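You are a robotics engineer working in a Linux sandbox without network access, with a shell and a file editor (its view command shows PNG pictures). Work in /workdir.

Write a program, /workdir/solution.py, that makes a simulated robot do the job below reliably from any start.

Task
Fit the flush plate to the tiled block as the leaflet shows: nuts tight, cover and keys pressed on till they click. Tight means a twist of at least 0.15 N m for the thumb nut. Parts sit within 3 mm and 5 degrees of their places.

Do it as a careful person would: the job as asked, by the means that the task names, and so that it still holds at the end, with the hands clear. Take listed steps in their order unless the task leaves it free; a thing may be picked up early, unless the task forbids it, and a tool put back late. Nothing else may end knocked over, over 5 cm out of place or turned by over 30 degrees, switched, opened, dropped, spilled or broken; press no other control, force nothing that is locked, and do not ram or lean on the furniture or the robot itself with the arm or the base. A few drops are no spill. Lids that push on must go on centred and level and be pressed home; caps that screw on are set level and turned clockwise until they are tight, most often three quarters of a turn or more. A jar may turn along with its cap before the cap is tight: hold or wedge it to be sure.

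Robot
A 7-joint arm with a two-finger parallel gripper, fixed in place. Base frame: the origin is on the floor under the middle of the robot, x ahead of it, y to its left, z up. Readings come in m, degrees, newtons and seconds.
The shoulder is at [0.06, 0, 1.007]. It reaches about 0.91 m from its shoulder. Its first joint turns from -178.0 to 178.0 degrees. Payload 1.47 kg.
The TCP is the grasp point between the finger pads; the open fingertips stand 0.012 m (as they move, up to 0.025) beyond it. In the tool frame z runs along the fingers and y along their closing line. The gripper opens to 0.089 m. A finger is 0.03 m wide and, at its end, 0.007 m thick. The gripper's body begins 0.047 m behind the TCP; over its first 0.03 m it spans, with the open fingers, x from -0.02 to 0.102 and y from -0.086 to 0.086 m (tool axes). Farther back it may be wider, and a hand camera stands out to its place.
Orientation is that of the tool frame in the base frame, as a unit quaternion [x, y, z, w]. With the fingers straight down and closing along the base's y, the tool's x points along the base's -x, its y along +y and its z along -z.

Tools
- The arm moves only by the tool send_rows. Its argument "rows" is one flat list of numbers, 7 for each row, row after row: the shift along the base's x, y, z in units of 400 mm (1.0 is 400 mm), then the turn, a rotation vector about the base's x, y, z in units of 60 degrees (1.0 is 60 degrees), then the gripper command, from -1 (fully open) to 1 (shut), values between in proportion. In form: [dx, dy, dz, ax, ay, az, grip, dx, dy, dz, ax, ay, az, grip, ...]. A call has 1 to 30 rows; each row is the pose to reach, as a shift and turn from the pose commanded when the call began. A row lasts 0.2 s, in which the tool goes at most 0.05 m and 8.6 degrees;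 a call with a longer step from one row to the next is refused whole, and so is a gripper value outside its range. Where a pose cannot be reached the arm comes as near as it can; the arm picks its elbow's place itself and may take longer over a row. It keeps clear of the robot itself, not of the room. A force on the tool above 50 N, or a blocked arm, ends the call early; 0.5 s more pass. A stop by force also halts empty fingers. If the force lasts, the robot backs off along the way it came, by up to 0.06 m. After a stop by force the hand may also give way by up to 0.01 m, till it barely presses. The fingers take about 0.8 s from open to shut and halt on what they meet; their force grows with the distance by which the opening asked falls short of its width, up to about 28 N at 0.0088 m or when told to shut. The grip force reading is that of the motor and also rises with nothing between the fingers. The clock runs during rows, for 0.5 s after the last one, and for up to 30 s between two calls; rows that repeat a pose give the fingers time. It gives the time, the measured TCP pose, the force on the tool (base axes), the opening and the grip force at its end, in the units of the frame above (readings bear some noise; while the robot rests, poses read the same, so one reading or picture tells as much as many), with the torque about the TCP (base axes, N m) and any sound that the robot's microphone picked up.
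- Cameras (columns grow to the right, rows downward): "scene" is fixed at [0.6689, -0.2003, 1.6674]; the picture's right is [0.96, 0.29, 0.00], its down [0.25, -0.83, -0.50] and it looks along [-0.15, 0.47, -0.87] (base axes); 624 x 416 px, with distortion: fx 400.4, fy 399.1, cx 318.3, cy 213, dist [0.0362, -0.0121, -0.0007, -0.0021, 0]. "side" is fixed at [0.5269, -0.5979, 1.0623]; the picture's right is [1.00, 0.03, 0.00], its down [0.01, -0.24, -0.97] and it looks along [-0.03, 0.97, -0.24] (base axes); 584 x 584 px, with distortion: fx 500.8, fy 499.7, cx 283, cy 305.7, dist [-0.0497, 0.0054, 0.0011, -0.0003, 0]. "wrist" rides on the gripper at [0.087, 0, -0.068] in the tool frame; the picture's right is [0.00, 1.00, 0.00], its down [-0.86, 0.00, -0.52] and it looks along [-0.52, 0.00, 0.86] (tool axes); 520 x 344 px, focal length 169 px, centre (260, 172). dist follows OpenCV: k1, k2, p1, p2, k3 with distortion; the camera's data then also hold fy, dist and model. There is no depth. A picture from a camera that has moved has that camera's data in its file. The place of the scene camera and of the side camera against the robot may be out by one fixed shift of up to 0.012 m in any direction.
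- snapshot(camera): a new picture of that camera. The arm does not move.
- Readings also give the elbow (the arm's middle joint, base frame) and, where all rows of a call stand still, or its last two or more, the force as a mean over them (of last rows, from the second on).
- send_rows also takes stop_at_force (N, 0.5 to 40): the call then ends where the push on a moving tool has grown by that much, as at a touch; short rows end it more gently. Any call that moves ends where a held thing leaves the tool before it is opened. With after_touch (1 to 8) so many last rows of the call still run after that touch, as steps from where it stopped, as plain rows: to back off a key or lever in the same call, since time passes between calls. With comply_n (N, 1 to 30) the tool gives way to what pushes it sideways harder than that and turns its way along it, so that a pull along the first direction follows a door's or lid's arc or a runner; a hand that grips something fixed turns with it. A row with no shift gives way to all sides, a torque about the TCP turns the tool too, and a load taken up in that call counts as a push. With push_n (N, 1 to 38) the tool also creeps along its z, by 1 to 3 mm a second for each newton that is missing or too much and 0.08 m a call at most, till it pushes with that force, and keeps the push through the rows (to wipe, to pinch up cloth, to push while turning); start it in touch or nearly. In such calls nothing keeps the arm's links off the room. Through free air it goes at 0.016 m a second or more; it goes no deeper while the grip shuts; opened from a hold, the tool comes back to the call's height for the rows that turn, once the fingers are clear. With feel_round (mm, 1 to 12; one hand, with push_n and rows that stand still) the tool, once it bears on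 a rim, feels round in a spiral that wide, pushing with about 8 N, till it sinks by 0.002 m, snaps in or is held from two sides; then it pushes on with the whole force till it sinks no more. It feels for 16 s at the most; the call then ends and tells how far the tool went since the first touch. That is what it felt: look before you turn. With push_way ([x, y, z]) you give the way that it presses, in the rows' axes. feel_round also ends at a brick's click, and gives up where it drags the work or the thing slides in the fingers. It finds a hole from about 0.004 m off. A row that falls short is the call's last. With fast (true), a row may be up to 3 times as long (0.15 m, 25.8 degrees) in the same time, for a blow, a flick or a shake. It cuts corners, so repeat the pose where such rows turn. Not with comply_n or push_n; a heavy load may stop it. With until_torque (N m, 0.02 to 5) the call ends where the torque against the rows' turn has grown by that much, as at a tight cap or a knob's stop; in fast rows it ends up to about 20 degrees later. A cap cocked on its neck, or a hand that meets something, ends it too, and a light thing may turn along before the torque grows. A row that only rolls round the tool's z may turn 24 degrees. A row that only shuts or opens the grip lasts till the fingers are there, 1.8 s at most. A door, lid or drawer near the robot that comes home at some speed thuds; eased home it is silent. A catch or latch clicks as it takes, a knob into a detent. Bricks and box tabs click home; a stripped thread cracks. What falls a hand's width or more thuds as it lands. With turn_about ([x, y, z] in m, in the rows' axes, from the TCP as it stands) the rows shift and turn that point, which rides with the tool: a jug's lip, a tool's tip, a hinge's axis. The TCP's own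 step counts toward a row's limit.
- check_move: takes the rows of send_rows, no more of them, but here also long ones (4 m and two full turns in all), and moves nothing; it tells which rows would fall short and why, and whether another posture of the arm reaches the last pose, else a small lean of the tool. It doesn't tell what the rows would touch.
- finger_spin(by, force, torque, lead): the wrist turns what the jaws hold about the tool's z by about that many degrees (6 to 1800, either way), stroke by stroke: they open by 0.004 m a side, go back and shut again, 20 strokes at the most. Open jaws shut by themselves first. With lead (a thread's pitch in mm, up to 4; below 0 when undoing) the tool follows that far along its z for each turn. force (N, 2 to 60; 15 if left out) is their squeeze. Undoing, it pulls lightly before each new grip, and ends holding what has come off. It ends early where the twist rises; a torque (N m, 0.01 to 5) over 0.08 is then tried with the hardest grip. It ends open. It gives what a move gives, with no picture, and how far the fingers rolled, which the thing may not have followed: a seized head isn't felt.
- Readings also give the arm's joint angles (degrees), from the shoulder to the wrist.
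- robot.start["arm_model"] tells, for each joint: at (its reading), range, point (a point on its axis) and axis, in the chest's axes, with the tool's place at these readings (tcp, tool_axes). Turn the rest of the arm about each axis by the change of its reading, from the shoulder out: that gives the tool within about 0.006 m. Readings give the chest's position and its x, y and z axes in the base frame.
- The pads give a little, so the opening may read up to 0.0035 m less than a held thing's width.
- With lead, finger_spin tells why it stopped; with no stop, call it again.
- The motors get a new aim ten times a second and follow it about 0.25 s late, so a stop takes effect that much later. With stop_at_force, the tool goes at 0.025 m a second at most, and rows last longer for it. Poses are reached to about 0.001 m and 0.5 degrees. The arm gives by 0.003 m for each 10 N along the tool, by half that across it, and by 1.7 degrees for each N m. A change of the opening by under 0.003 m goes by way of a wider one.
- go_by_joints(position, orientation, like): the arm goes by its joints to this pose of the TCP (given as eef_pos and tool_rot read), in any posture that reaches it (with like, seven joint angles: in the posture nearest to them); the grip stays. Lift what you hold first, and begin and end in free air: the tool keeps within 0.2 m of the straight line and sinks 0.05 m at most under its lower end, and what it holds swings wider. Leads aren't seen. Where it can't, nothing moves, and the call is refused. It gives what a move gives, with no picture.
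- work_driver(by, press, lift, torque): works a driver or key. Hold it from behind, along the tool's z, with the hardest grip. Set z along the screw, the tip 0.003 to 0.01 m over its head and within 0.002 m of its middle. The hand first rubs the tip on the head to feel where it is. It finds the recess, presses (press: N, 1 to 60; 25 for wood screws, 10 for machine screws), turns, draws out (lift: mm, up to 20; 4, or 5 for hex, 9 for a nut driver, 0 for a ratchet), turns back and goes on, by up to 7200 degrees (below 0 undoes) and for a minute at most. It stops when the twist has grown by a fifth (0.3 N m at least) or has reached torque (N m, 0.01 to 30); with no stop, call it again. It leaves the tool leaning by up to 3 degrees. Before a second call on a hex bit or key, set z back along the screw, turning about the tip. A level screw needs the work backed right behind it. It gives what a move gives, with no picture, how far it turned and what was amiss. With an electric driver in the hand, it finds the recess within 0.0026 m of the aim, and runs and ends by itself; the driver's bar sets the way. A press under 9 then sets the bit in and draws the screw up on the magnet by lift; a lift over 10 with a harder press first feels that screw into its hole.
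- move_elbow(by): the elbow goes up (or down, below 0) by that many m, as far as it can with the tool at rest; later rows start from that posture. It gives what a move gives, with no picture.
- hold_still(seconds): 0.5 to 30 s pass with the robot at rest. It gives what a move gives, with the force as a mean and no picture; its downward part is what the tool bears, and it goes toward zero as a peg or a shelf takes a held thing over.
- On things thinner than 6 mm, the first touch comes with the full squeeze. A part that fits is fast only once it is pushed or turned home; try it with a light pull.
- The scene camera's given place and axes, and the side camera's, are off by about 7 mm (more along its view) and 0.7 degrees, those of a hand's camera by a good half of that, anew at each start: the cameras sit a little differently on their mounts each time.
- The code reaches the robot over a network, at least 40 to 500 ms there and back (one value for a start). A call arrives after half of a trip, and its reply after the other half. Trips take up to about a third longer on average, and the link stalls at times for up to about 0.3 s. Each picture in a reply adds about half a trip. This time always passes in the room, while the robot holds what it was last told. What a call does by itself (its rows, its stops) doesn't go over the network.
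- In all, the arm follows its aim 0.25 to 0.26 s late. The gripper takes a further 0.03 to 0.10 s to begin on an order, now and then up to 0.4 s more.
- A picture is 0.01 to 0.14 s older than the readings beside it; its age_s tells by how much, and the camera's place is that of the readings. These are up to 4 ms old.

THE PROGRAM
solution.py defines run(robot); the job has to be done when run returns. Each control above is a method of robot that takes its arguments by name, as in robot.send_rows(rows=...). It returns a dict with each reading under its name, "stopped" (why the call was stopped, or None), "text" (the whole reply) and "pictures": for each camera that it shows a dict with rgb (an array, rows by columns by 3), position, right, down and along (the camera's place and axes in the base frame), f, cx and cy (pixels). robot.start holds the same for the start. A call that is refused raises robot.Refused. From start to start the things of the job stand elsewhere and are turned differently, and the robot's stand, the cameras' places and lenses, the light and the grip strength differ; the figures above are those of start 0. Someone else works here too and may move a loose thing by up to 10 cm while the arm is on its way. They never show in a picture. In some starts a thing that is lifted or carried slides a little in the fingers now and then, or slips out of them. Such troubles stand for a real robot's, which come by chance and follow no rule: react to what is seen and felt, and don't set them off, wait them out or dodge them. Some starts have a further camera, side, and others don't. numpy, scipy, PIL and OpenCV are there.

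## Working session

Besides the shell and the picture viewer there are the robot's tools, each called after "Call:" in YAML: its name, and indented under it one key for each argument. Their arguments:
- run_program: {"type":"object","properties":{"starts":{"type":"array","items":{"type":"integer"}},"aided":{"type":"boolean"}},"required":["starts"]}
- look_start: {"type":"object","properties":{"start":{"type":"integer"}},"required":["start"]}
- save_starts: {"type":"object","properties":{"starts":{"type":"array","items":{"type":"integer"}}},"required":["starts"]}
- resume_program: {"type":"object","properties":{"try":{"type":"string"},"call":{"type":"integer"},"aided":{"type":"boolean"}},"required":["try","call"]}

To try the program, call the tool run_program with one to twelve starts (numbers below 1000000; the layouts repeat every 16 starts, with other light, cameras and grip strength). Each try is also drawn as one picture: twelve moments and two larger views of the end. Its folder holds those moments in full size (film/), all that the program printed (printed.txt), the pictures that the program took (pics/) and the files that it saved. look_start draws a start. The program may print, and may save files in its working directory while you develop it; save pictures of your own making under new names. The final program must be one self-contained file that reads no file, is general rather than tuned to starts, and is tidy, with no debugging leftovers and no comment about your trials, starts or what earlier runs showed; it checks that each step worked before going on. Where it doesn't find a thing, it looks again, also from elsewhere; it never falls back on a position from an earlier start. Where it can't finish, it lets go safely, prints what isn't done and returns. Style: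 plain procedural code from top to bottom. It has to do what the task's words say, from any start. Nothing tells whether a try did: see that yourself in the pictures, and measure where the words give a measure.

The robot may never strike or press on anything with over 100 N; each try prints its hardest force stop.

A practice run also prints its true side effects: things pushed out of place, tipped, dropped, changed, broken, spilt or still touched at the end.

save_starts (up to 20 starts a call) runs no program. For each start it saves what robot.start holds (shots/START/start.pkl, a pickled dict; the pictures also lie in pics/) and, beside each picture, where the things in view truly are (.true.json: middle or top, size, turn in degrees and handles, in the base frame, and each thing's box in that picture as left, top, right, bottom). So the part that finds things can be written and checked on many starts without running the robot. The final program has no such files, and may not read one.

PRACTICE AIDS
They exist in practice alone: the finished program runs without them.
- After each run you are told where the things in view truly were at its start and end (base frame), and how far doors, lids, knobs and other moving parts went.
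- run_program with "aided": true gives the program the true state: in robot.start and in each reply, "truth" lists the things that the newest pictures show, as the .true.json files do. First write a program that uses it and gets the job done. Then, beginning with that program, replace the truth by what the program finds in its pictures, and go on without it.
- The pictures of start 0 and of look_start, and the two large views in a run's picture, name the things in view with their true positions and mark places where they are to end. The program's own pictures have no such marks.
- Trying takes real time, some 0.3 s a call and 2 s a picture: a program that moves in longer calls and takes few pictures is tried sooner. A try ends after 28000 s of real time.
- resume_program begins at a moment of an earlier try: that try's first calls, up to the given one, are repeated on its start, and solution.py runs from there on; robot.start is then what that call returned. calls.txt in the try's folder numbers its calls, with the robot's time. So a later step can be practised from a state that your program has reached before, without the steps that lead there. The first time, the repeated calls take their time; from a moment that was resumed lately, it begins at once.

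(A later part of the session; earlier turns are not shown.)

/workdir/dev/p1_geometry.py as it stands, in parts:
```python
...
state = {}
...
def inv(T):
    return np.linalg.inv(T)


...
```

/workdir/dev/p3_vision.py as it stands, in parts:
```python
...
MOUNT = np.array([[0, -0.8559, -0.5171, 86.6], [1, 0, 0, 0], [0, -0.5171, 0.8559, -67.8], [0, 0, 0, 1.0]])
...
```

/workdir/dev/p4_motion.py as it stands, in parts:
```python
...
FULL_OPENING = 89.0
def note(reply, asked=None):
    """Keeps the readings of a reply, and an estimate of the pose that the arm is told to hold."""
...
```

```bash
cd /workdir/dev; ls -la; cat mk.py; cat p1_geometry.py p2_models.py
```

```text
total 108
drwxr-xr-x 2 agent agent 4096 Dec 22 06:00 .
drwxr-xr-x 7 agent agent 4096 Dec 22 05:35 ..
-rw-r--r-- 1 agent agent  499 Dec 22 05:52 cal0.pkl
-rw-r--r-- 1 agent agent  568 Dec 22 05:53 cal1.pkl
-rw-r--r-- 1 agent agent 1182 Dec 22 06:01 dbg.py
-rw-r--r-- 1 agent agent 1094 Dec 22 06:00 dv.py
-rw-r--r-- 1 agent agent 5182 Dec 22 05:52 fitdev.py
-rw-r--r-- 1 agent agent 1058 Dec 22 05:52 m1.py
-rw-r--r-- 1 agent agent 1480 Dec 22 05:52 m2.py
-rw-r--r-- 1 agent agent 3338 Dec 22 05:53 m3.py
-rw-r--r-- 1 agent agent  252 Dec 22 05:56 mk.py
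-rw-r--r-- 1 agent agent 2204 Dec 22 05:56 p1_geometry.py
-rw-r--r-- 1 agent agent 2476 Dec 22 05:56 p2_models.py
-rw-r--r-- 1 agent agent 8746 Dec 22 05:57 p3_vision.py
-rw-r--r-- 1 agent agent 6256 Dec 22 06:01 p4_motion.py
-rw-r--r-- 1 agent agent 2758 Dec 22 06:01 p5_find.py
-rw-r--r-- 1 agent agent  877 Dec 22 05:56 t1.py
-rw-r--r-- 1 agent agent  558 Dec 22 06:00 t2.py
-rw-r--r-- 1 agent agent 1257 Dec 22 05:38 v.py
-rw-r--r-- 1 agent agent 1385 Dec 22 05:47 x1.py
-rw-r--r-- 1 agent agent  839 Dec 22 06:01 x2.py
-rw-r--r-- 1 agent agent 2353 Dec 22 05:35 xlib.py
import glob,sys
def core(): return ''.join(open(f).read() for f in sorted(glob.glob('/workdir/dev/p[0-9]_*.py')))
if __name__=='__main__':
    open('/workdir/solution.py','w').write(core()+''.join(open('/workdir/dev/'+f).read() for f in sys.argv[1:]))
"""Fits the flush plate to the tiled block, step by step as the leaflet shows.

Lengths are in mm, angles in degrees, and poses are 4 x 4 matrices. The block's frame has its
origin in the middle of the tiles, x to the right and y to the back. A part's frame has its
origin in the middle of its top face; a rod's lies in its head, with y toward the tip.
"""
import itertools

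import cv2
import numpy as np
from scipy.spatial.transform import Rotation

state = {}


class Trouble(Exception):
    """A step did not go as planned."""


# ---------------------------------------------------------------- geometry

def pose(x=0.0, y=0.0, z=0.0, yaw=0.0, pitch=0.0, roll=0.0):
    T = np.eye(4)
    T[:3, :3] = Rotation.from_euler("ZYX", [yaw, pitch, roll], degrees=True).as_matrix()
    T[:3, 3] = x, y, z
    return T


def nudge(step):
    """The pose of a small step: three shifts and a rotation vector."""
    T = np.eye(4)
    T[:3, :3] = Rotation.from_rotvec(step[3:6], degrees=True).as_matrix()
    T[:3, 3] = step[:3]
    return T


def inv(T):
    return np.linalg.inv(T)


def apply(T, points):
    return np.asarray(points, float) @ T[:3, :3].T + T[:3, 3]


def shifted(T, x=0.0, y=0.0, z=0.0):
    """The pose T moved along the base's axes."""
    T = T.copy()
    T[:3, 3] += x, y, z
    return T


def unit(v):
    return v / np.maximum(np.linalg.norm(v, axis=-1, keepdims=True), 1e-9)


def wrap(angle):
    return (angle + 180.0) % 360.0 - 180.0


def heading(v):
    return np.degrees(np.arctan2(v[1], v[0]))


def lean(T):
    """How far the z axis of T is from upright."""
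    return np.degrees(np.arccos(np.clip(T[2, 2], -1, 1)))


def gap(A, B):
    """Distance and angle between two poses."""
    turn = Rotation.from_matrix(A[:3, :3].T @ B[:3, :3]).magnitude()
    return np.linalg.norm(A[:3, 3] - B[:3, 3]), np.degrees(turn)


def hand(position, yaw, pitch=0.0, roll=0.0):
    """A tool pose with the fingers down and the camera toward yaw; pitch lifts the camera."""
    return pose(*position, yaw, -pitch, 180.0 + roll)


def hand_angles(T):
    yaw, pitch, roll = Rotation.from_matrix(T[:3, :3]).as_euler("ZYX", degrees=True)
    return np.array([yaw, -pitch, wrap(roll - 180.0)])


# ---------------------------------------------------------------- shapes of the things
# An outline is a list of samples: point, direction, and +1 or -1 where the side to the left of
# the direction (seen from above) is the brighter or the darker one, 0 where either may be.

def line(a, b, sign, spacing=3.0):
    a, b = np.array(a, float), np.array(b, float)
    length = np.linalg.norm(b - a)
    t = np.linspace(1.8, length - 1.8, max(2, int(length / spacing)))[:, None]
    way = np.tile((b - a) / length, (len(t), 1))
    return np.c_[a + t * way, way, np.full(len(t), sign)]


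def rectangle(x0, x1, y0, y1, z, sign, spacing=3.0):
    corners = [(x0, y0, z), (x1, y0, z), (x1, y1, z), (x0, y1, z)]
    return np.vstack([line(corners[i - 1], corners[i], sign, spacing) for i in range(4)])


def ring(x, y, z, radius, sign, count=16):
    a = np.arange(count) * 2 * np.pi / count
    return np.c_[x + radius * np.cos(a), y + radius * np.sin(a), np.full(count, z),
                 -np.sin(a), np.cos(a), np.zeros(count), np.full(count, sign)]


def key_outline(half_width, dot):
    return np.vstack([rectangle(-half_width, half_width, -31.5, 31.5, 0, 0), ring(0, 0, 0, dot, -1, 32)])


OUTLINES = {
    "block": np.vstack([rectangle(-67.5, 67.5, -51.5, 51.5, 0, -1, 5), rectangle(-130, 130, -97, 97, 0, 0, 10)]
                       + [ring(x, -85, 0, 5.9, 0) for x in (-26, 26)]
                       + [rectangle(x - 7, x + 7, -17, -11, -26, 1, 2) for x in (-26, 26)]),
    "rocker": np.vstack([rectangle(-8, 8, -29.5, 29.5, 0, 1, 2.5), ring(0, -10.5, 0, 5, -1, 24)]),
    "guide plate": np.vstack([rectangle(-67, 67, -51, 51, 0, 1, 5)] + [ring(x, 0, 0, 3.5, -1) for x in (-26, 26)]),
    "frame": np.vstack([rectangle(-105.6, 105.6, -68, 68, 0, 0, 7), line((58, 36, 0), (58, -36, 0), 0, 5),
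                        line((-58, -36, 0), (-58, 36, 0), 0, 5)] + [ring(x, 0, 0, 3.5, -1) for x in (-82, 82)]),
    "nut": np.vstack([ring(0, 0, 0, 12, 0, 32), ring(0, 0, 0, 3.2, -1)]),
    "cover": np.vstack([rectangle(-110.2, 110.2, -72.5, 72.5, 0, 1, 8), rectangle(-55.3, -2.7, -32.6, 32.6, 0, -1, 5),
                        rectangle(8.9, 47.5, -32.6, 32.6, 0, -1, 5)]),
    "large key": key_outline(24.9, 10.1),
    "small key": key_outline(17.9, 7.25),
    "board": rectangle(-131, 131, -138.5, 138.5, 0, -1, 8),
    "holder": np.vstack([rectangle(-40, 40, -12, 12, 0, 0)] + [ring(x, 0, 0, 4.5, -1) for x in (-24, 24)]),
}
TABLE_HEIGHT = 740.0
BLOCK_HEIGHT = 46.0
```

```bash
cd /workdir/dev; cat p3_vision.py p4_motion.py
```

```text
# ---------------------------------------------------------------- pictures

MOUNT = np.array([[0, -0.8559, -0.5171, 86.6], [1, 0, 0, 0], [0, -0.5171, 0.8559, -67.8], [0, 0, 0, 1.0]])


def finger_length(opening):
    """How far the fingertips stand beyond the TCP."""
    return np.sqrt(55.0 ** 2 - (opening / 2 - 9.0) ** 2) - 30.0


def make_view(picture, opening=None):
    """A picture with its camera's data; for the wrist camera, give the fingers' opening."""
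    camera = np.eye(4)
    camera[:3] = np.c_[picture["right"], picture["down"], picture["along"], 1000 * np.array(picture["position"])]
    view = {"rgb": picture["rgb"].astype(np.float32), "camera": camera, "dist": picture.get("dist"),
            "focal": np.array([picture["f"], picture.get("fy", picture["f"])]),
            "centre": np.array([picture["cx"], picture["cy"]]) - 0.5,
            "free": np.ones(picture["rgb"].shape[:2], np.uint8)}
    if opening is not None:
        view["tool"] = camera @ inv(MOUNT)
        view["camera"] = view["tool"] @ state["mount"]
        mask_hand(view, opening)
    view["free"] = cv2.erode(view["free"], np.ones((5, 5), np.uint8), borderValue=0)
    return view


def mask_hand(view, opening):
    tip = finger_length(opening)
    pieces = [[(x, side * (opening / 2 + y), tip - s) for x in (-15.5, 15.5) for y, s in profile]
              for side in (-1, 1)
              for profile in (((0, 0), (8, 0), (0, 40), (13, 40)), ((0, 40), (20, 40), (36, 58), (36, 70), (0, 70)))]
    pieces.append([(x, y, z) for x in (-30, 28) for y in (-90, 90) for z in (-43, -60)])
    margin = 0 if state["calibrated"] else 18
    for piece in pieces:
        hull = cv2.convexHull(project(view, apply(view["tool"], piece)).round().astype(np.int32))
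        cv2.fillConvexPoly(view["free"], hull, 0)
        cv2.polylines(view["free"], [hull], True, 0, margin + 1)


def project(view, points):
    local = apply(inv(view["camera"]), points)
    ahead = local[..., 2:] > 5
    xy = np.clip(local[..., :2] / np.where(ahead, local[..., 2:], 1), -20, 20)
    if view["dist"] is not None:
        k1, k2, p1, p2, k3 = view["dist"]
        x, y = xy[..., 0], xy[..., 1]
        r2 = np.minimum(x * x + y * y, 1.5)
        gain = 1 + k1 * r2 + k2 * r2 ** 2 + k3 * r2 ** 3
        xy = np.stack([x * gain + 2 * p1 * x * y + p2 * (r2 + 2 * x * x),
                       y * gain + p1 * (r2 + 2 * y * y) + 2 * p2 * x * y], -1)
    return np.where(ahead, view["centre"] + view["focal"] * xy, -1000.0)


def sample(image, pixels, how=cv2.INTER_CUBIC):
    """The image's values at an array of pixel positions; zero outside it."""
    grid = pixels.reshape(len(pixels), -1, 2).astype(np.float32)
    return cv2.remap(image, grid, None, how).reshape(pixels.shape[:-1] + image.shape[2:])


def visible(view, pixels):
    return sample(view["free"], pixels, cv2.INTER_NEAREST) > 0


def flatten(view, plane, reach, step):
    """The picture as seen from straight above a plane, with its points and what is visible."""
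    xs, ys = (np.arange(-r, r + step / 2, step) for r in reach)
    points = np.stack(np.broadcast_arrays(xs[None], ys[:, None], 0.0), -1)
    pixels = project(view, apply(plane, points))
    return sample(view["rgb"], pixels), points, visible(view, pixels)


def search_outline(view, outline, plane, reach, step, angles, count):
    """The poses in a plane where an outline best follows the picture's edges, with their scores."""
    flat, points, seen = flatten(view, plane, reach, step)
    flat = cv2.GaussianBlur(np.log(np.maximum(flat, 0) + 20), (0, 0), 1.0)
    slope = cv2.Sobel(flat, cv2.CV_32F, 1, 0) + 1j * cv2.Sobel(flat, cv2.CV_32F, 0, 1)
    field = (slope ** 2).mean(2)
    field = field / (abs(field) + 0.04) * cv2.erode(seen.astype(np.uint8), np.ones((5, 5), np.uint8))
    half = int(np.linalg.norm(outline[:, :2], axis=1).max() / step) + 2
    best, best_angle = np.full(seen.shape, -1.0), np.zeros(seen.shape)
    for angle in angles:
        turn = np.exp(1j * np.radians(angle))
        at = (outline[:, 0] + 1j * outline[:, 1]) * turn / step
        kernel = np.zeros((2 * half + 1, 2 * half + 1), np.complex64)
        np.add.at(kernel, (half + at.imag.round().astype(int), half + at.real.round().astype(int)),
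                  -((outline[:, 3] + 1j * outline[:, 4]) * turn) ** 2 / len(outline))
        score = sum(cv2.filter2D(np.ascontiguousarray(part(field), np.float32), -1, np.ascontiguousarray(part(kernel)),
                                 borderType=cv2.BORDER_CONSTANT) for part in (np.real, np.imag))
        best_angle[score > best] = angle
        best = np.maximum(best, score)
    found = []
    for _ in range(count):
        row, column = np.unravel_index(best.argmax(), best.shape)
        found.append((best[row, column], plane @ pose(*points[row, column], best_angle[row, column])))
        cv2.circle(best, (int(column), int(row)), int(12 / step) + 1, -1.0, -1)
    return found


def find_edges(view, T, outline, radius, tint):
    """For each sample, the picture's edge within radius pixels: found?, where, and its normal."""
    pixels = project(view, apply(T, outline[:, :3]))
    along = unit(project(view, apply(T, outline[:, :3] + 0.1 * outline[:, 3:6])) - pixels)
    normal = np.c_[-along[:, 1], along[:, 0]]
    offsets = np.arange(-radius - 1.5, radius + 1.6, 0.25)
    grid = (pixels[:, None, None] + offsets[:, None, None] * normal[:, None, None]
            + np.array([-0.8, 0, 0.8])[:, None] * along[:, None, None])
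    profile = cv2.GaussianBlur(sample(view["rgb"], grid).mean(2), (11, 1), 2.0)
    slope = 4 * np.gradient(profile, axis=1)
    strength = np.where(outline[:, 6:] == 0, np.linalg.norm(slope, axis=2) / 1.7, -outline[:, 6:] * (slope @ tint))
    peaks = np.zeros(strength.shape, bool)
    peaks[:, 5:-5] = (strength[:, 5:-5] >= strength[:, 4:-6]) & (strength[:, 5:-5] >= strength[:, 6:-4])
    best = (peaks * strength / (1 + 0.5 * (offsets / radius) ** 2)).argmax(1).clip(1, len(offsets) - 2)
    rows = np.arange(len(outline))
    before, at, after = (strength[rows, best + k] for k in (-1, 0, 1))
    shift = offsets[best] + 0.125 * (before - after) / np.minimum(before - 2 * at + after, -1e-6)
    seen = visible(view, pixels)
    return seen, seen & peaks[rows, best] & (at > 2.5), pixels + shift[:, None] * normal, normal


def fit_outline(views, outline, start, slack, radii=(4, 2.5, 1.5, 1.5), axes=None, tint=(1 / 3,) * 3, mount=0):
    """Fits a pose to the edges in the views; gives it and the share of the outline that matches.

    slack tells how far the pose may be from start along and about the given axes. With mount,
    the wrist camera's seat on the hand is fitted too. outline may depend on the view and pose.
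    """
    axes = start if axes is None else axes
    spread = np.r_[slack, 0.3, [5 * mount] * 3, [0.5 * mount] * 3]
    free = np.flatnonzero(spread)
    x = np.zeros(13)
    seat = state["mount"]

    def place(x):
        if mount:
            for view in views:
                view["camera"] = view["tool"] @ seat @ nudge(x[7:])
        return axes @ nudge(x) @ inv(axes) @ start

    def misfit(x):
        T = place(x)
        return np.concatenate([((project(view, apply(T, edge[:, :3])) - pixels) * normal).sum(1) + x[6] * edge[:, 6]
                               for view, edge, pixels, normal in matches])

    for radius in radii:
        T, matches, in_sight, total = place(x), [], 0, 0
        for view in views:
            edge = outline(view, T) if callable(outline) else outline
            seen, ok, pixels, normal = find_edges(view, T, edge, radius, np.array(tint))
            matches.append((view, edge[ok], pixels[ok], normal[ok]))
            in_sight, total = in_sight + seen.sum(), total + len(edge)
        error = misfit(x)
        if len(error) < 8:
            return start, 0.0
        slope = np.stack([(misfit(x + 0.01 * np.eye(13)[i]) - error) / 0.01 for i in free], 1)
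        step = np.zeros(len(free))
        for scale in np.geomspace(radius, max(0.3, radius / 5), 6):
            weight = 1 / (1 + ((error + slope @ step) / scale) ** 2) / (2 * scale) ** 2
            step = -np.linalg.solve(slope.T * weight @ slope + np.diag(spread[free] ** -2.0),
                                    slope.T * weight @ error + x[free] / spread[free] ** 2)
        x[free] += step
    if mount:
        state["mount"] = seat @ nudge(x[7:])
    return place(x), (abs(misfit(x)) < 0.7).sum() / max(in_sight, 0.35 * total)


def colour_at(view, T, points):
    """The median colour at those of the points that are in sight."""
    pixels = project(view, apply(T, points))
    seen = visible(view, pixels)
    return np.median(sample(view["rgb"], pixels)[seen], 0) + 1 if seen.any() else np.full(3, np.nan)


# ---------------------------------------------------------------- moving the arm

SHOULDER = np.array([60.0, 0.0, 1007.0])
FULL_OPENING = 89.0


def note(reply, asked=None):
    """Keeps the readings of a reply, and an estimate of the pose that the arm is told to hold."""
    tool = np.eye(4)
    tool[:3, :3] = Rotation.from_quat(reply["tool_rot"]).as_matrix()
    tool[:3, 3] = 1000 * np.array(reply["eef_pos"]) + np.mean(state["offsets"], 0)
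    force = np.array(reply.get("mean force", reply["force"]), float)
    aim = tool.copy()
    if np.linalg.norm(force) > 3:
        aim[:3, 3] -= 0.15 * (force + tool[:3, 2] * (force @ tool[:3, 2]))
    if asked is not None and gap(asked, aim)[0] < 2 and gap(asked, aim)[1] < 0.6:
        aim = shifted(asked, *(0.4 * (aim[:3, 3] - asked[:3, 3])))
    state.update(reply=reply, tool=tool, aim=aim, force=force, opening=1000 * reply["width"])
    return reply


def rows_for(path):
    grip = float(np.clip(1 - 2 * state["grip"] / FULL_OPENING, -1, 1))
    aim = state["aim"]
    return [float(value) for T in path
            for value in (*(T[:3, 3] - aim[:3, 3]) / 400,
                          *Rotation.from_matrix(T[:3, :3] @ aim[:3, :3].T).as_rotvec(degrees=True) / 60, grip)]


def send(path, **options):
    return note(state["robot"].send_rows(rows=rows_for(path), **options), path[-1])


def azimuth(position):
    return heading(np.asarray(position)[:2] - SHOULDER[:2])


def path_through(waypoints, stride=45.0, turn=8.0):
    """Small steps through the waypoints. The camera never swings past the side facing the robot."""
    path, here = [], state["aim"]
    for there in waypoints:
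        a, b = hand_angles(here), hand_angles(there)
        outward = azimuth(here[:3, 3]), azimuth(there[:3, 3])
        direct = wrap(b[0] - a[0])
        around = wrap(b[0] - outward[1]) - wrap(a[0] - outward[0]) + wrap(outward[1] - outward[0])
        change = np.array([direct if abs(direct) < 20 else around, b[1] - a[1], b[2] - a[2]])
        angle = np.hypot(abs(change[0]) + abs(change[2]), change[1])
        count = max(1, int(np.ceil(max(gap(here, there)[0] / stride, angle / turn))))
        for t in np.arange(1, count + 1) / count:
            path.append(hand(here[:3, 3] + t * (there[:3, 3] - here[:3, 3]), *(a + t * change)))
        here = there
    return path


def go(*waypoints, stride=45.0):
    """Moves through free air to the last waypoint."""
    path = path_through(waypoints, stride) + [waypoints[-1]]
    for first in range(0, len(path), 30):
        rows = path[first:first + 30]
        reply = send(rows)
        distance, angle = gap(state["tool"], rows[-1])
        if reply["stopped"] or distance > 6 or angle > 3:
            raise Trouble("the arm did not get where it was sent (%s)" % (reply["stopped"] or "out of reach"))


def set_opening(opening):
    state["grip"] = opening
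    send([state["aim"]] * 2)


def snapshot():
    """A wrist picture. Its camera data also tell the steady offset of the readings from it."""
    view = make_view(state["robot"].snapshot(camera="wrist")["pictures"]["wrist"], state["opening"])
    state["offsets"].append(view["tool"][:3, 3] - 1000 * np.array(state["reply"]["eef_pos"]))
    return view


def camera_on(target, distance, yaw, pitch):
    """The tool pose at which the wrist camera looks at target from that distance."""
    T = hand((0, 0, 0), yaw, pitch)
    return shifted(T, *(np.asarray(target)[:3] - apply(T @ MOUNT, (0, 0, distance))))


def arm_at(joints):
    """The tool's pose at these joint angles, with a point on each joint's axis and the axis."""
    start = state["robot"].start
    model = start["arm_model"]
    T, points, axes = pose(*(1000 * np.array(start["chest position"]))), [], []
    for angle, at, point, axis in zip(joints, model["at"], 1000 * np.array(model["point"]), np.array(model["axis"])):
        points.append(apply(T, point))
        axes.append(T[:3, :3] @ axis)
        turn = np.eye(4)
        turn[:3, :3] = cv2.Rodrigues(np.radians(angle - at) * axis)[0]
        turn[:3, 3] = point - turn[:3, :3] @ point
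        T = T @ turn
    tool = np.eye(4)
    tool[:3] = np.c_[np.array(model["tool_axes"]).T, 1000 * np.array(model["tcp"])]
    return T @ tool, np.array(points), np.array(axes)


def posture_for(T):
    """Joint angles with the elbow up that reach T with room to spare, or None."""
    outward = azimuth(T[:3, 3])
    joints = np.array([outward, 20.0, 0.0, 100.0, 0.0, 60.0, -wrap(hand_angles(T)[0] - outward)])
    joints[5] -= 57 * T[:2, 2] @ unit(T[:2, 3] - SHOULDER[:2])
    moving = [0, 1, 3, 4, 5, 6]
    for _ in range(25):
        tool, points, axes = arm_at(joints)
        error = np.r_[(T[:3, 3] - tool[:3, 3]) / 300, cv2.Rodrigues(T[:3, :3] @ tool[:3, :3].T)[0].ravel()]
        if np.linalg.norm(error) < 0.003:
            low, high = np.array(state["robot"].start["arm_model"]["range"]).T
            stretch = np.linalg.norm(points[5] - SHOULDER)
            fine = (joints > low + 15).all() and (joints < high - 15).all() and abs(joints[4]) < 100
            return joints if fine and 190 < stretch < 642 and points[5, 2] > TABLE_HEIGHT + 110 else None
        slope = np.c_[np.cross(axes, tool[:3, 3] - points) / 300, axes][moving].T
        step = np.degrees(np.linalg.solve(slope.T @ slope + 1e-3 * np.eye(6), slope.T @ error))
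        joints[moving] += step * min(1, 25 / abs(step).max())
    return None


def pose_over(target, distance):
    """A pose within reach from which the wrist camera looks down on target."""
    for pitch, outward in itertools.product((31, 15, 0, 45, -15), (0, -60, 60, -120)):
        T = camera_on(target, distance, azimuth(target), pitch)
        T = shifted(T, *(outward * unit(target[:2] - SHOULDER[:2])), target[2] + distance - (T @ MOUNT)[2, 3])
        if posture_for(T) is not None:
            return T
    raise Trouble("a place is out of the camera's reach")


def go_upright(T):
    """Goes by the joints to a pose high over the table, in the posture with the elbow up."""
    note(state["robot"].go_by_joints(position=(T[:3, 3] / 1000).tolist(), like=posture_for(T).tolist(),
                                     orientation=Rotation.from_matrix(T[:3, :3]).as_quat().tolist()), T)
    send([state["aim"]])
```

```bash
cd /workdir/dev; cat p5_find.py dbg.py x2.py dv.py; ls ../runs
```

```text
# ---------------------------------------------------------------- finding the block and the parts

def block_candidates(view, plane, reach, step):
    top = OUTLINES["block"][OUTLINES["block"][:, 2] == 0]
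    return search_outline(view, top, plane, reach, step, range(0, 180, 3), 3)


def confirm_block(guess):
    """Looks down on a likely place of the block; gives its pose and the view if it is there."""
    go_upright(pose_over(guess[:3, 3], 270))
    view = snapshot()
    for _, T in block_candidates(view, pose(*guess[:3, 3]), (260, 260), 2.5):
        for turned in (T, T @ pose(yaw=180)):
            T, quality = fit_outline([view], OUTLINES["block"], turned, (8, 8, 8, 0, 0, 3), (5, 3, 2, 1.5))
            red, blue = (colour_at(view, T, ring(x, -85, 0, 2, 0)[:, :3]) for x in (-26, 26))
            if quality > 0.45 and red[0] / red[2] > 1.8 * blue[0] / blue[2]:
                return T, view
    return None


def find_block():
    """Tries the places that the first pictures suggest, then looks all round the robot."""
    plane = pose(350, 0, TABLE_HEIGHT + BLOCK_HEIGHT)
    views = [make_view(picture, state["opening"] if name == "wrist" else None)
             for name, picture in state["robot"].start["pictures"].items()]
    for direction in (None, 0, 50, -50, 100, -100):
        if direction is not None:
            go_upright(pose_over(apply(pose(*SHOULDER, direction), (500, 0, -250)), 400))
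            views = [snapshot()]
        guesses = sorted((found for view in views for found in block_candidates(view, plane, (700, 900), 4)),
                         key=lambda found: -found[0])
        for _, guess in [g for g in guesses if 250 < np.linalg.norm(g[1][:2, 3] - SHOULDER[:2]) < 760][:2]:
            found = confirm_block(guess)
            if found:
                return found
    raise Trouble("the tiled block was not found")


def measure_block():
    """Finds the block, and from several views of it the wrist camera's true seat on the hand."""
    block, first = find_block()
    outward = azimuth(block[:3, 3])
    views = [first]
    for x, distance, yaw, pitch in ((-70, 160, 0, 31), (70, 160, 0, 31), (0, 160, -75, 0), (0, 170, 0, -12), (0, 160, 75, 0)):
        go(camera_on(apply(block, (x, -10, 0)), distance, outward + yaw, pitch))
        views.append(snapshot())
    block, quality = fit_outline(views, OUTLINES["block"], block, (8, 8, 8, 0, 0, 3), (10, 8, 6, 4, 3, 2, 1.5, 1.5), mount=1)
    if quality < 0.55:
        raise Trouble("the views of the block do not agree")
    grey = np.mean([colour_at(view, block, rectangle(-110, 110, -68, 75, 0, 0, 10)[:, :3]) for view in views], 0)
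    state.update(block=block, calibrated=True, table=block[2, 3] - BLOCK_HEIGHT, grey=grey)
    return quality


import pickle, time
SHOTS = []
_snapshot = snapshot
def snapshot():
    r = state["robot"].snapshot(camera="wrist")
    rec = dict(pic=r["pictures"]["wrist"], w=state["opening"], truth=r.get("truth"), tag=state.get("tag"), t=state["reply"]["time_s"], eef=state["reply"]["eef_pos"],
                      st={k: v for k, v in state.items() if k in ("mount", "calibrated", "block", "table", "grey", "tool", "aim", "grip", "opening", "parts", "fixtures", "mounted")})
    with open("shots.pkl", "ab") as f: pickle.dump(rec, f)
    class Again:
        def snapshot(self, camera): return r
    robot, state["robot"] = state["robot"], Again()
    view = _snapshot(); state["robot"] = robot
    state["truth"] = r.get("truth")
    return view
def f1(v): return np.round(np.asarray(v, float), 1).tolist()
def rel(T):
    L = inv(state["block"]) @ T
    return f1(L[:3, 3]), f1(Rotation.from_matrix(L[:3, :3]).as_euler("ZYX", degrees=True))
def say(*a):
    r = state["reply"]
    print(r["time_s"], *a, rel(state["tool"]) if "block" in state else r["eef_pos"], "F", f1(state["force"]), "T", r["torque"], "w", f1(state["opening"]), r["grasp_force"], r["stopped"] or "", r.get("sound", ""))
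def run(robot):
    state.update(robot=robot, mount=MOUNT, calibrated=False, grip=FULL_OPENING, offsets=[np.zeros(3)])
    note(robot.start)
    q = measure_block()
    B = state["block"]; M = inv(MOUNT) @ state["mount"]
    print("block", f1(B[:3, 3]-np.mean(state["offsets"],0)), round(heading(B[:, 0]), 2), "q %.2f" % q)
    state["tag"] = "survey"; T = {}
    for x in (-300, -60, 190, 420):
        go(pose_over(apply(B, (x, -130, -46)), 280)); snapshot()
        for t in state["truth"]: T[t["name"], tuple(t["centre"])] = t
    state["tag"] = "look"
    L = [t for t in T.values() if t["name"].split()[-1] in ("rocker", "rod", "nut", "key", "plate", "frame")]
    for t in sorted(L, key=lambda t: -apply(inv(B), np.array(t["centre"]) * 1000)[0]):
        go(pose_over(np.r_[np.array(t["centre"][:2]) * 1000, 740], 230)); snapshot()
import mk,pickle,json,time,glob,sys
exec(mk.core())
np.set_printoptions(precision=2,suppress=True,linewidth=200)
def shots(run):
    out=[]
    with open(f'/workdir/runs/{run}/shots.pkl','rb') as f:
        while True:
            try: out.append(pickle.load(f))
            except EOFError: return out
def up(im,k): return cv2.resize(im,None,fx=k,fy=k,interpolation=cv2.INTER_CUBIC)
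def bgr(v): return np.ascontiguousarray(np.clip(v['rgb'],0,255).astype(np.uint8)[:,:,::-1])
def grid(ims,n):
    h=max(i.shape[0] for i in ims); w=max(i.shape[1] for i in ims)
    ims=[cv2.copyMakeBorder(i,0,h-i.shape[0],0,w-i.shape[1],cv2.BORDER_CONSTANT) for i in ims]
    while len(ims)%n: ims.append(np.zeros_like(ims[0]))
    return np.vstack([np.hstack(ims[i:i+n]) for i in range(0,len(ims),n)])
def V(s,st=None):
    state.update(st or s['st']); return make_view(s['pic'],s['w'])
def f1(v): return np.round(np.asarray(v, float), 1).tolist()
def rel(T,B=None):
    L = inv(state["block"] if B is None else B) @ T
    return f1(L[:3, 3]), f1(Rotation.from_matrix(L[:3, :3]).as_euler("ZYX", degrees=True))
002_start6
003_start0
004_start0
005_start0
006_start0
007_start0
008_start1
008_start13
008_start6
008_start8
009_start17
009_start18
009_start20
009_start21
009_start22
009_start24
009_start25
009_start27
009_start28
009_start29
009_start30
009_start31
```

```bash
cd /workdir/runs; for s in 18 30; do echo == $s; ls 009_start$s; cat 009_start$s/calls.txt | tail -8 | cut -c1-900; tail -12 009_start$s/printed.txt | cut -c1-400; done
```

```text
== 18
calls.txt
film
film.png
pics
printed.txt
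shots.pkl
solution.py
1 5.5 s go_by_joints
2 6.3 s send_rows
3 6.4 s snapshot
4 8.2 s send_rows
5 8.3 s snapshot
6 10.0 s send_rows
  File "<frozen runpy>", line 203, in _run_module_as_main
  File "<frozen runpy>", line 88, in _run_code
  File "solution.py", line 518, in run
    q = measure_block()
  File "solution.py", line 484, in measure_block
    go(camera_on(apply(block, (x, -10, 0)), distance, outward + yaw, pitch))
    ~~^^^^^^^^^^^^^^^^^^^^^^^^^^^^^^^^^^^^^^^^^^^^^^^^^^^^^^^^^^^^^^^^^^^^^^
  File "solution.py", line 365, in go
    raise Trouble("the arm did not get where it was sent (%s)" % (reply["stopped"] or "out of reach"))
<run_path>.Trouble: the arm did not get where it was sent (out of reach)
== 30
calls.txt
film
film.png
pics
printed.txt
shots.pkl
solution.py
17 26.0 s snapshot
18 27.9 s send_rows
19 28.1 s snapshot
20 30.2 s send_rows
21 30.4 s snapshot
22 32.3 s send_rows
23 32.5 s snapshot
24 34.2 s send_rows
block [490.0, -205.2, 785.7] -90.01 q 0.97
Traceback (most recent call last):
  File "solution.py", line 528, in run
    go(pose_over(np.r_[np.array(t["centre"][:2]) * 1000, 740], 230)); snapshot()
    ~~^^^^^^^^^^^^^^^^^^^^^^^^^^^^^^^^^^^^^^^^^^^^^^^^^^^^^^^^^^^^^^
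  File "solution.py", line 365, in go
    raise Trouble("the arm did not get where it was sent (%s)" % (reply["stopped"] or "out of reach"))
<run_path>.Trouble: the arm did not get where it was sent (out of reach)
```

View /workdir/start0/pics/000_scene.png

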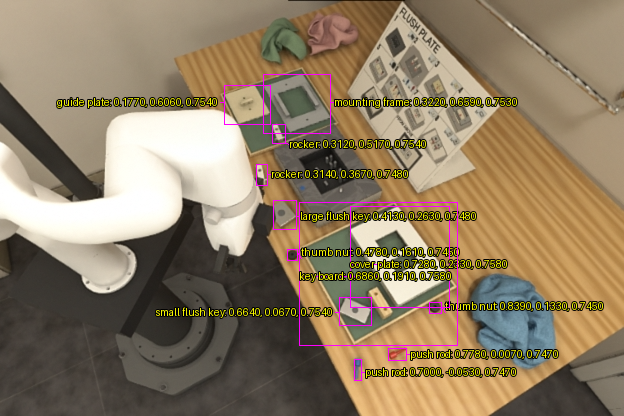

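```bash
cd /workdir/dev; cat > dbg.py <<'EOF'
import pickle, time, traceback
KEEP = ("mount", "calibrated", "block", "table", "grey", "tool", "aim", "grip", "opening", "parts", "fixtures", "fitted", "offsets", "held")
class Logged:
    """dev only: logs calls and saves pictures"""
    def __init__(self, robot):
        self.robot, self.start, self.Refused, self.n = robot, robot.start, robot.Refused, 0
    def __getattr__(self, name):
        def call(**kw):
            try:
                r = getattr(self.robot, name)(**kw)
            except self.Refused as e:
                open("log.txt", "a").write("REFUSED %s %s\n" % (name, e)); raise
            self.n += 1
            short = {k: (len(v) // 7 if k == "rows" else v) for k, v in kw.items()}
            with open("log.txt", "a") as f:
                f.write("#%d %s %s [%s]\n" % (self.n, name, short, state.get("tag")))
                if name != "snapshot":
                    f.write("   " + r["text"].split("truth")[0].replace("\n", " | ")[:1100] + "\n")
            if name == "snapshot":
                state["truth"] = r.get("truth")
                rec = dict(n=self.n, pic=r["pictures"][kw["camera"]], w=state["opening"], truth=r.get("truth"), tag=state.get("tag"), t=state["reply"]["time_s"], eef=state["reply"]["eef_pos"],
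                           st={k: v for k, v in state.items() if k in KEEP})
                with open("shots.pkl", "ab") as f: pickle.dump(rec, f)
            return r
        return call
def f1(v): return np.round(np.asarray(v, float), 1).tolist()
def rel(T):
    L = inv(state["block"]) @ T
    return f1(L[:3, 3]), f1(Rotation.from_matrix(L[:3, :3]).as_euler("ZYX", degrees=True))
def say(*a):
    r = state["reply"]
    print("#%d" % state["robot"].n, r["time_s"], *a, rel(state["tool"]) if "block" in state else r["eef_pos"], "F", f1(state["force"]), "T", r["torque"], "w", f1(state["opening"]), r["grasp_force"], r["stopped"] or "", r.get("sound", ""))
def begin(robot):
    state.update(robot=Logged(robot), mount=MOUNT, calibrated=False, grip=FULL_OPENING, offsets=[np.zeros(3)])
    note(robot.start)
EOF
python3 - <<'EOF'
s=open('x2.py').read()
s=s.replace('''    state.update(robot=robot, mount=MOUNT, calibrated=False, grip=FULL_OPENING, offsets=[np.zeros(3)])
    note(robot.start)
''','    begin(robot)\n')
open('x2.py','w').write(s)
EOF
python3 mk.py dbg.py x2.py
```

```text
(no output)
```

Call:
run_program:
  starts: [18,30]
  aided: true

```text
start 18: the program crashed; ended at 10 s after 6 calls; force stops 0; side effects: none; picture: runs/010_start18/film.png
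truly, at the start (base frame, m): rocker middle [0.145, 0.494, 0.748], turned 10.0 degrees; push rod middle [0.593, 0.12, 0.753], turned 169.0 degrees; rocker middle [0.272, 0.431, 0.748], turned 86.0 degrees; push rod middle [0.494, 0.122, 0.747], turned 115.0 degrees; guide plate middle [0.117, 0.645, 0.754], turned -45.0 degrees; mounting frame middle [0.259, 0.704, 0.753], turned -45.0 degrees; thumb nut middle [0.398, 0.234, 0.745], turned 176.0 degrees; thumb nut middle [0.57, 0.084, 0.745], turned -67.0 degrees; cover plate middle [0.693, 0.269, 0.758], turned -45.0 degrees; large flush key middle [0.528, 0.228, 0.754], turned -45.0 degrees; small flush key middle [0.582, 0.175, 0.754], turned -45.0 degrees; rocker board middle [0.215, 0.66, 0.744], turned -45.0 degrees
truly, at the end (base frame, m): rocker middle [0.145, 0.494, 0.748], turned 10.0 degrees; push rod middle [0.593, 0.12, 0.753], turned 169.0 degrees; rocker middle [0.272, 0.431, 0.748], turned 86.0 degrees; push rod middle [0.494, 0.122, 0.747], turned 115.0 degrees; guide plate middle [0.117, 0.645, 0.754], turned -45.0 degrees; mounting frame middle [0.259, 0.704, 0.753], turned -45.0 degrees; thumb nut middle [0.398, 0.234, 0.745], turned 176.0 degrees; thumb nut middle [0.57, 0.084, 0.745], turned -67.0 degrees; cover plate middle [0.693, 0.269, 0.758], turned -45.0 degrees; large flush key middle [0.528, 0.228, 0.754], turned -45.0 degrees; small flush key middle [0.582, 0.175, 0.754], turned -45.0 degrees; tiled block middle [0.456, 0.449, 0.769], turned -45.0 degrees; key board middle [0.651, 0.226, 0.758], turned -45.0 degrees; flush plate leaflet middle [0.659, 0.676, 0.873], turned -55.0 degrees; rocker board middle [0.215, 0.66, 0.744], turned -45.0 degrees
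Traceback (most recent call last):
  File "solution.py", line 531, in run
    q = measure_block()
  File "solution.py", line 484, in measure_block
    go(camera_on(apply(block, (x, -10, 0)), distance, outward + yaw, pitch))
    ~~^^^^^^^^^^^^^^^^^^^^^^^^^^^^^^^^^^^^^^^^^^^^^^^^^^^^^^^^^^^^^^^^^^^^^^
  File "solution.py", line 365, in go
    raise Trouble("the arm did not get where it was sent (%s)" % (reply["stopped"] or "out of reach"))
<run_path>.Trouble: the arm did not get where it was sent (out of reach)

start 30: the program crashed; ended at 34 s after 24 calls; force stops 0; side effects: none; picture: runs/010_start30/film.png
truly, at the start (base frame, m): rocker middle [0.328, -0.185, 0.748], turned -158.0 degrees; push rod middle [0.305, -0.585, 0.747], turned -143.0 degrees; rocker middle [0.346, 0.045, 0.754], turned 73.0 degrees; push rod middle [0.427, -0.52, 0.753], turned 151.0 degrees; guide plate middle [0.355, 0.15, 0.754], turned -85.0 degrees; mounting frame middle [0.502, 0.104, 0.753], turned -85.0 degrees; thumb nut middle [0.363, -0.649, 0.745], turned 113.0 degrees; thumb nut middle [0.518, -0.693, 0.745], turned -49.0 degrees; cover plate middle [0.53, -0.5, 0.758], turned -90.0 degrees; large flush key middle [0.385, -0.412, 0.754], turned -90.0 degrees; small flush key middle [0.315, -0.275, 0.748], turned 94.0 degrees; key board middle [0.47, -0.5, 0.758], turned -90.0 degrees
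truly, at the end (base frame, m): rocker middle [0.328, -0.185, 0.748], turned -158.0 degrees; push rod middle [0.305, -0.585, 0.747], turned -143.0 degrees; rocker middle [0.346, 0.045, 0.754], turned 73.0 degrees; push rod middle [0.427, -0.52, 0.753], turned 151.0 degrees; guide plate middle [0.355, 0.15, 0.754], turned -85.0 degrees; mounting frame middle [0.502, 0.104, 0.753], turned -85.0 degrees; thumb nut middle [0.363, -0.649, 0.745], turned 113.0 degrees; thumb nut middle [0.518, -0.693, 0.745], turned -49.0 degrees; cover plate middle [0.53, -0.5, 0.758], turned -90.0 degrees; large flush key middle [0.385, -0.412, 0.754], turned -90.0 degrees; small flush key middle [0.315, -0.275, 0.748], turned 94.0 degrees; key board middle [0.47, -0.5, 0.758], turned -90.0 degrees; blue pyjama top middle [0.674, -0.749, 0.769], its own corners (two of the hem, then the upper outer ends) [[0.722, -0.769, 0.742], [0.657, -0.764, 0.741], [0.589, -0.77, 0.741], [0.739, -0.712, 0.741]], the middle of its top edge [0.619, -0.735, 0.762], 20% lying open; tiled block middle [0.49, -0.205, 0.769], turned -90.0 degrees
block [490.1, -205.2, 785.6] -90.09 q 0.97
Traceback (most recent call last):
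  File "solution.py", line 541, in run
    go(pose_over(np.r_[np.array(t["centre"][:2]) * 1000, 740], 230)); snapshot()
    ~~^^^^^^^^^^^^^^^^^^^^^^^^^^^^^^^^^^^^^^^^^^^^^^^^^^^^^^^^^^^^^^
  File "solution.py", line 365, in go
    raise Trouble("the arm did not get where it was sent (%s)" % (reply["stopped"] or "out of reach"))
<run_path>.Trouble: the arm did not get where it was sent (out of reach)
```

```bash
cd /workdir/runs; for s in 18 30; do echo == $s; tail -7 010_start$s/log.txt; done
```

```text
== 18
   time_s: 6.2 | eef_pos: [0.4278, 0.4074, 0.9534] | tool_rot: [0.881, 0.39, 0.246, -0.109] | force: [1.2, -1.1, 0.9] | mean force: [0.05, -0.14, 0.3] | torque: [0.02, 0.02, -0.05] | width: 0.0889 | grasp_force: 0.1 | joint angles: [59.1, -0.2, -11.2, 132.9, -0.4, 16.1, 0.4] | elbow: [0.0945, 0.04, 1.3009] | joints allow a turn about the tool's z of: [170.0, -170.0] | chest position: [-0.0, -0.0001, 1.007] | chest axes: [[1.0, 0.0, 0.0], [0.0, 1.0, 0.0], [0.0, 0.0, 1.0]]
#3 snapshot {'camera': 'wrist'} [None]
#4 send_rows {'rows': 4} [None]
   time_s: 8.2 | eef_pos: [0.3759, 0.4639, 0.8477] | tool_rot: [0.879, 0.395, 0.243, -0.109] | force: [0.7, -0.1, 0.5] | torque: [-0.02, 0.02, -0.01] | width: 0.0889 | grasp_force: 0.2 | joint angles: [69.4, 15.8, -14.8, 133.5, -12.7, 0.6, 20.5] | elbow: [0.1163, 0.1162, 1.2746] | joints allow a turn about the tool's z of: [220.0, -240.0] | chest position: [-0.0, -0.0001, 1.007] | chest axes: [[1.0, 0.0001, 0.0], [-0.0001, 1.0, 0.0], [0.0, 0.0, 1.0]]
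#5 snapshot {'camera': 'wrist'} [None]
#6 send_rows {'rows': 5} [None]
   time_s: 9.9 | eef_pos: [0.4792, 0.358, 0.8479] | tool_rot: [0.879, 0.395, 0.243, -0.109] | force: [-0.1, -0.4, -0.1] | torque: [0.0, -0.02, 0.02] | width: 0.0889 | grasp_force: 0.0 | joint angles: [17.5, 15.0, 22.2, 135.9, 0.8, -0.3, -11.8] | elbow: [0.1706, 0.0548, 1.2793] | joints allow a turn about the tool's z of: [240.0, -220.0] | chest position: [-0.0, -0.0001, 1.007] | chest axes: [[1.0, -0.0001, 0.0], [0.0001, 1.0, 0.0], [0.0, 0.0, 1.0]]
== 30
   time_s: 30.0 | eef_pos: [0.3404, -0.5869, 0.916] | tool_rot: [0.816, -0.513, 0.227, 0.143] | force: [-0.3, 0.4, 0.2] | torque: [0.0, -0.02, 0.01] | width: 0.0888 | grasp_force: 0.0 | joint angles: [-123.0, 45.9, 69.9, 105.7, -71.5, 39.4, 43.8] | elbow: [-0.0227, -0.2134, 1.1982] | joints allow a turn about the tool's z of: [220.0, -220.0] | chest position: [0.0001, 0.0001, 1.0072] | chest axes: [[1.0, 0.0, 0.0], [0.0, 1.0, 0.0], [0.0, 0.0, 1.0]]
#21 snapshot {'camera': 'wrist'} [survey]
#22 send_rows {'rows': 5} [look]
   time_s: 32.1 | eef_pos: [0.4951, -0.6596, 0.8652] | tool_rot: [0.848, -0.457, 0.236, 0.126] | force: [0.2, 0.0, -1.3] | torque: [-0.03, -0.01, 0.04] | width: 0.0888 | grasp_force: 0.1 | joint angles: [-87.9, 69.0, 60.6, 63.5, -72.5, 47.5, 30.0] | elbow: [0.1207, -0.2821, 1.0884] | joints allow a turn about the tool's z of: [150.0, -200.0] | chest position: [0.0001, 0.0001, 1.0072] | chest axes: [[1.0, 0.0, 0.0], [0.0, 1.0, 0.0], [0.0, 0.0, 1.0]]
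#23 snapshot {'camera': 'wrist'} [look]
#24 send_rows {'rows': 5} [look]
   time_s: 34.0 | eef_pos: [0.3533, -0.6144, 0.8699] | tool_rot: [0.813, -0.518, 0.226, 0.144] | force: [-0.5, 0.1, -1.0] | torque: [-0.05, -0.01, 0.01] | width: 0.0888 | grasp_force: 0.0 | joint angles: [-115.1, 52.7, 63.1, 98.7, -77.1, 38.6, 46.2] | elbow: [-0.0034, -0.2449, 1.164] | joints allow a turn about the tool's z of: [210.0, -220.0] | chest position: [0.0001, 0.0001, 1.0072] | chest axes: [[1.0, -0.0001, 0.0], [0.0001, 1.0, 0.0], [0.0, 0.0, 1.0]]
```

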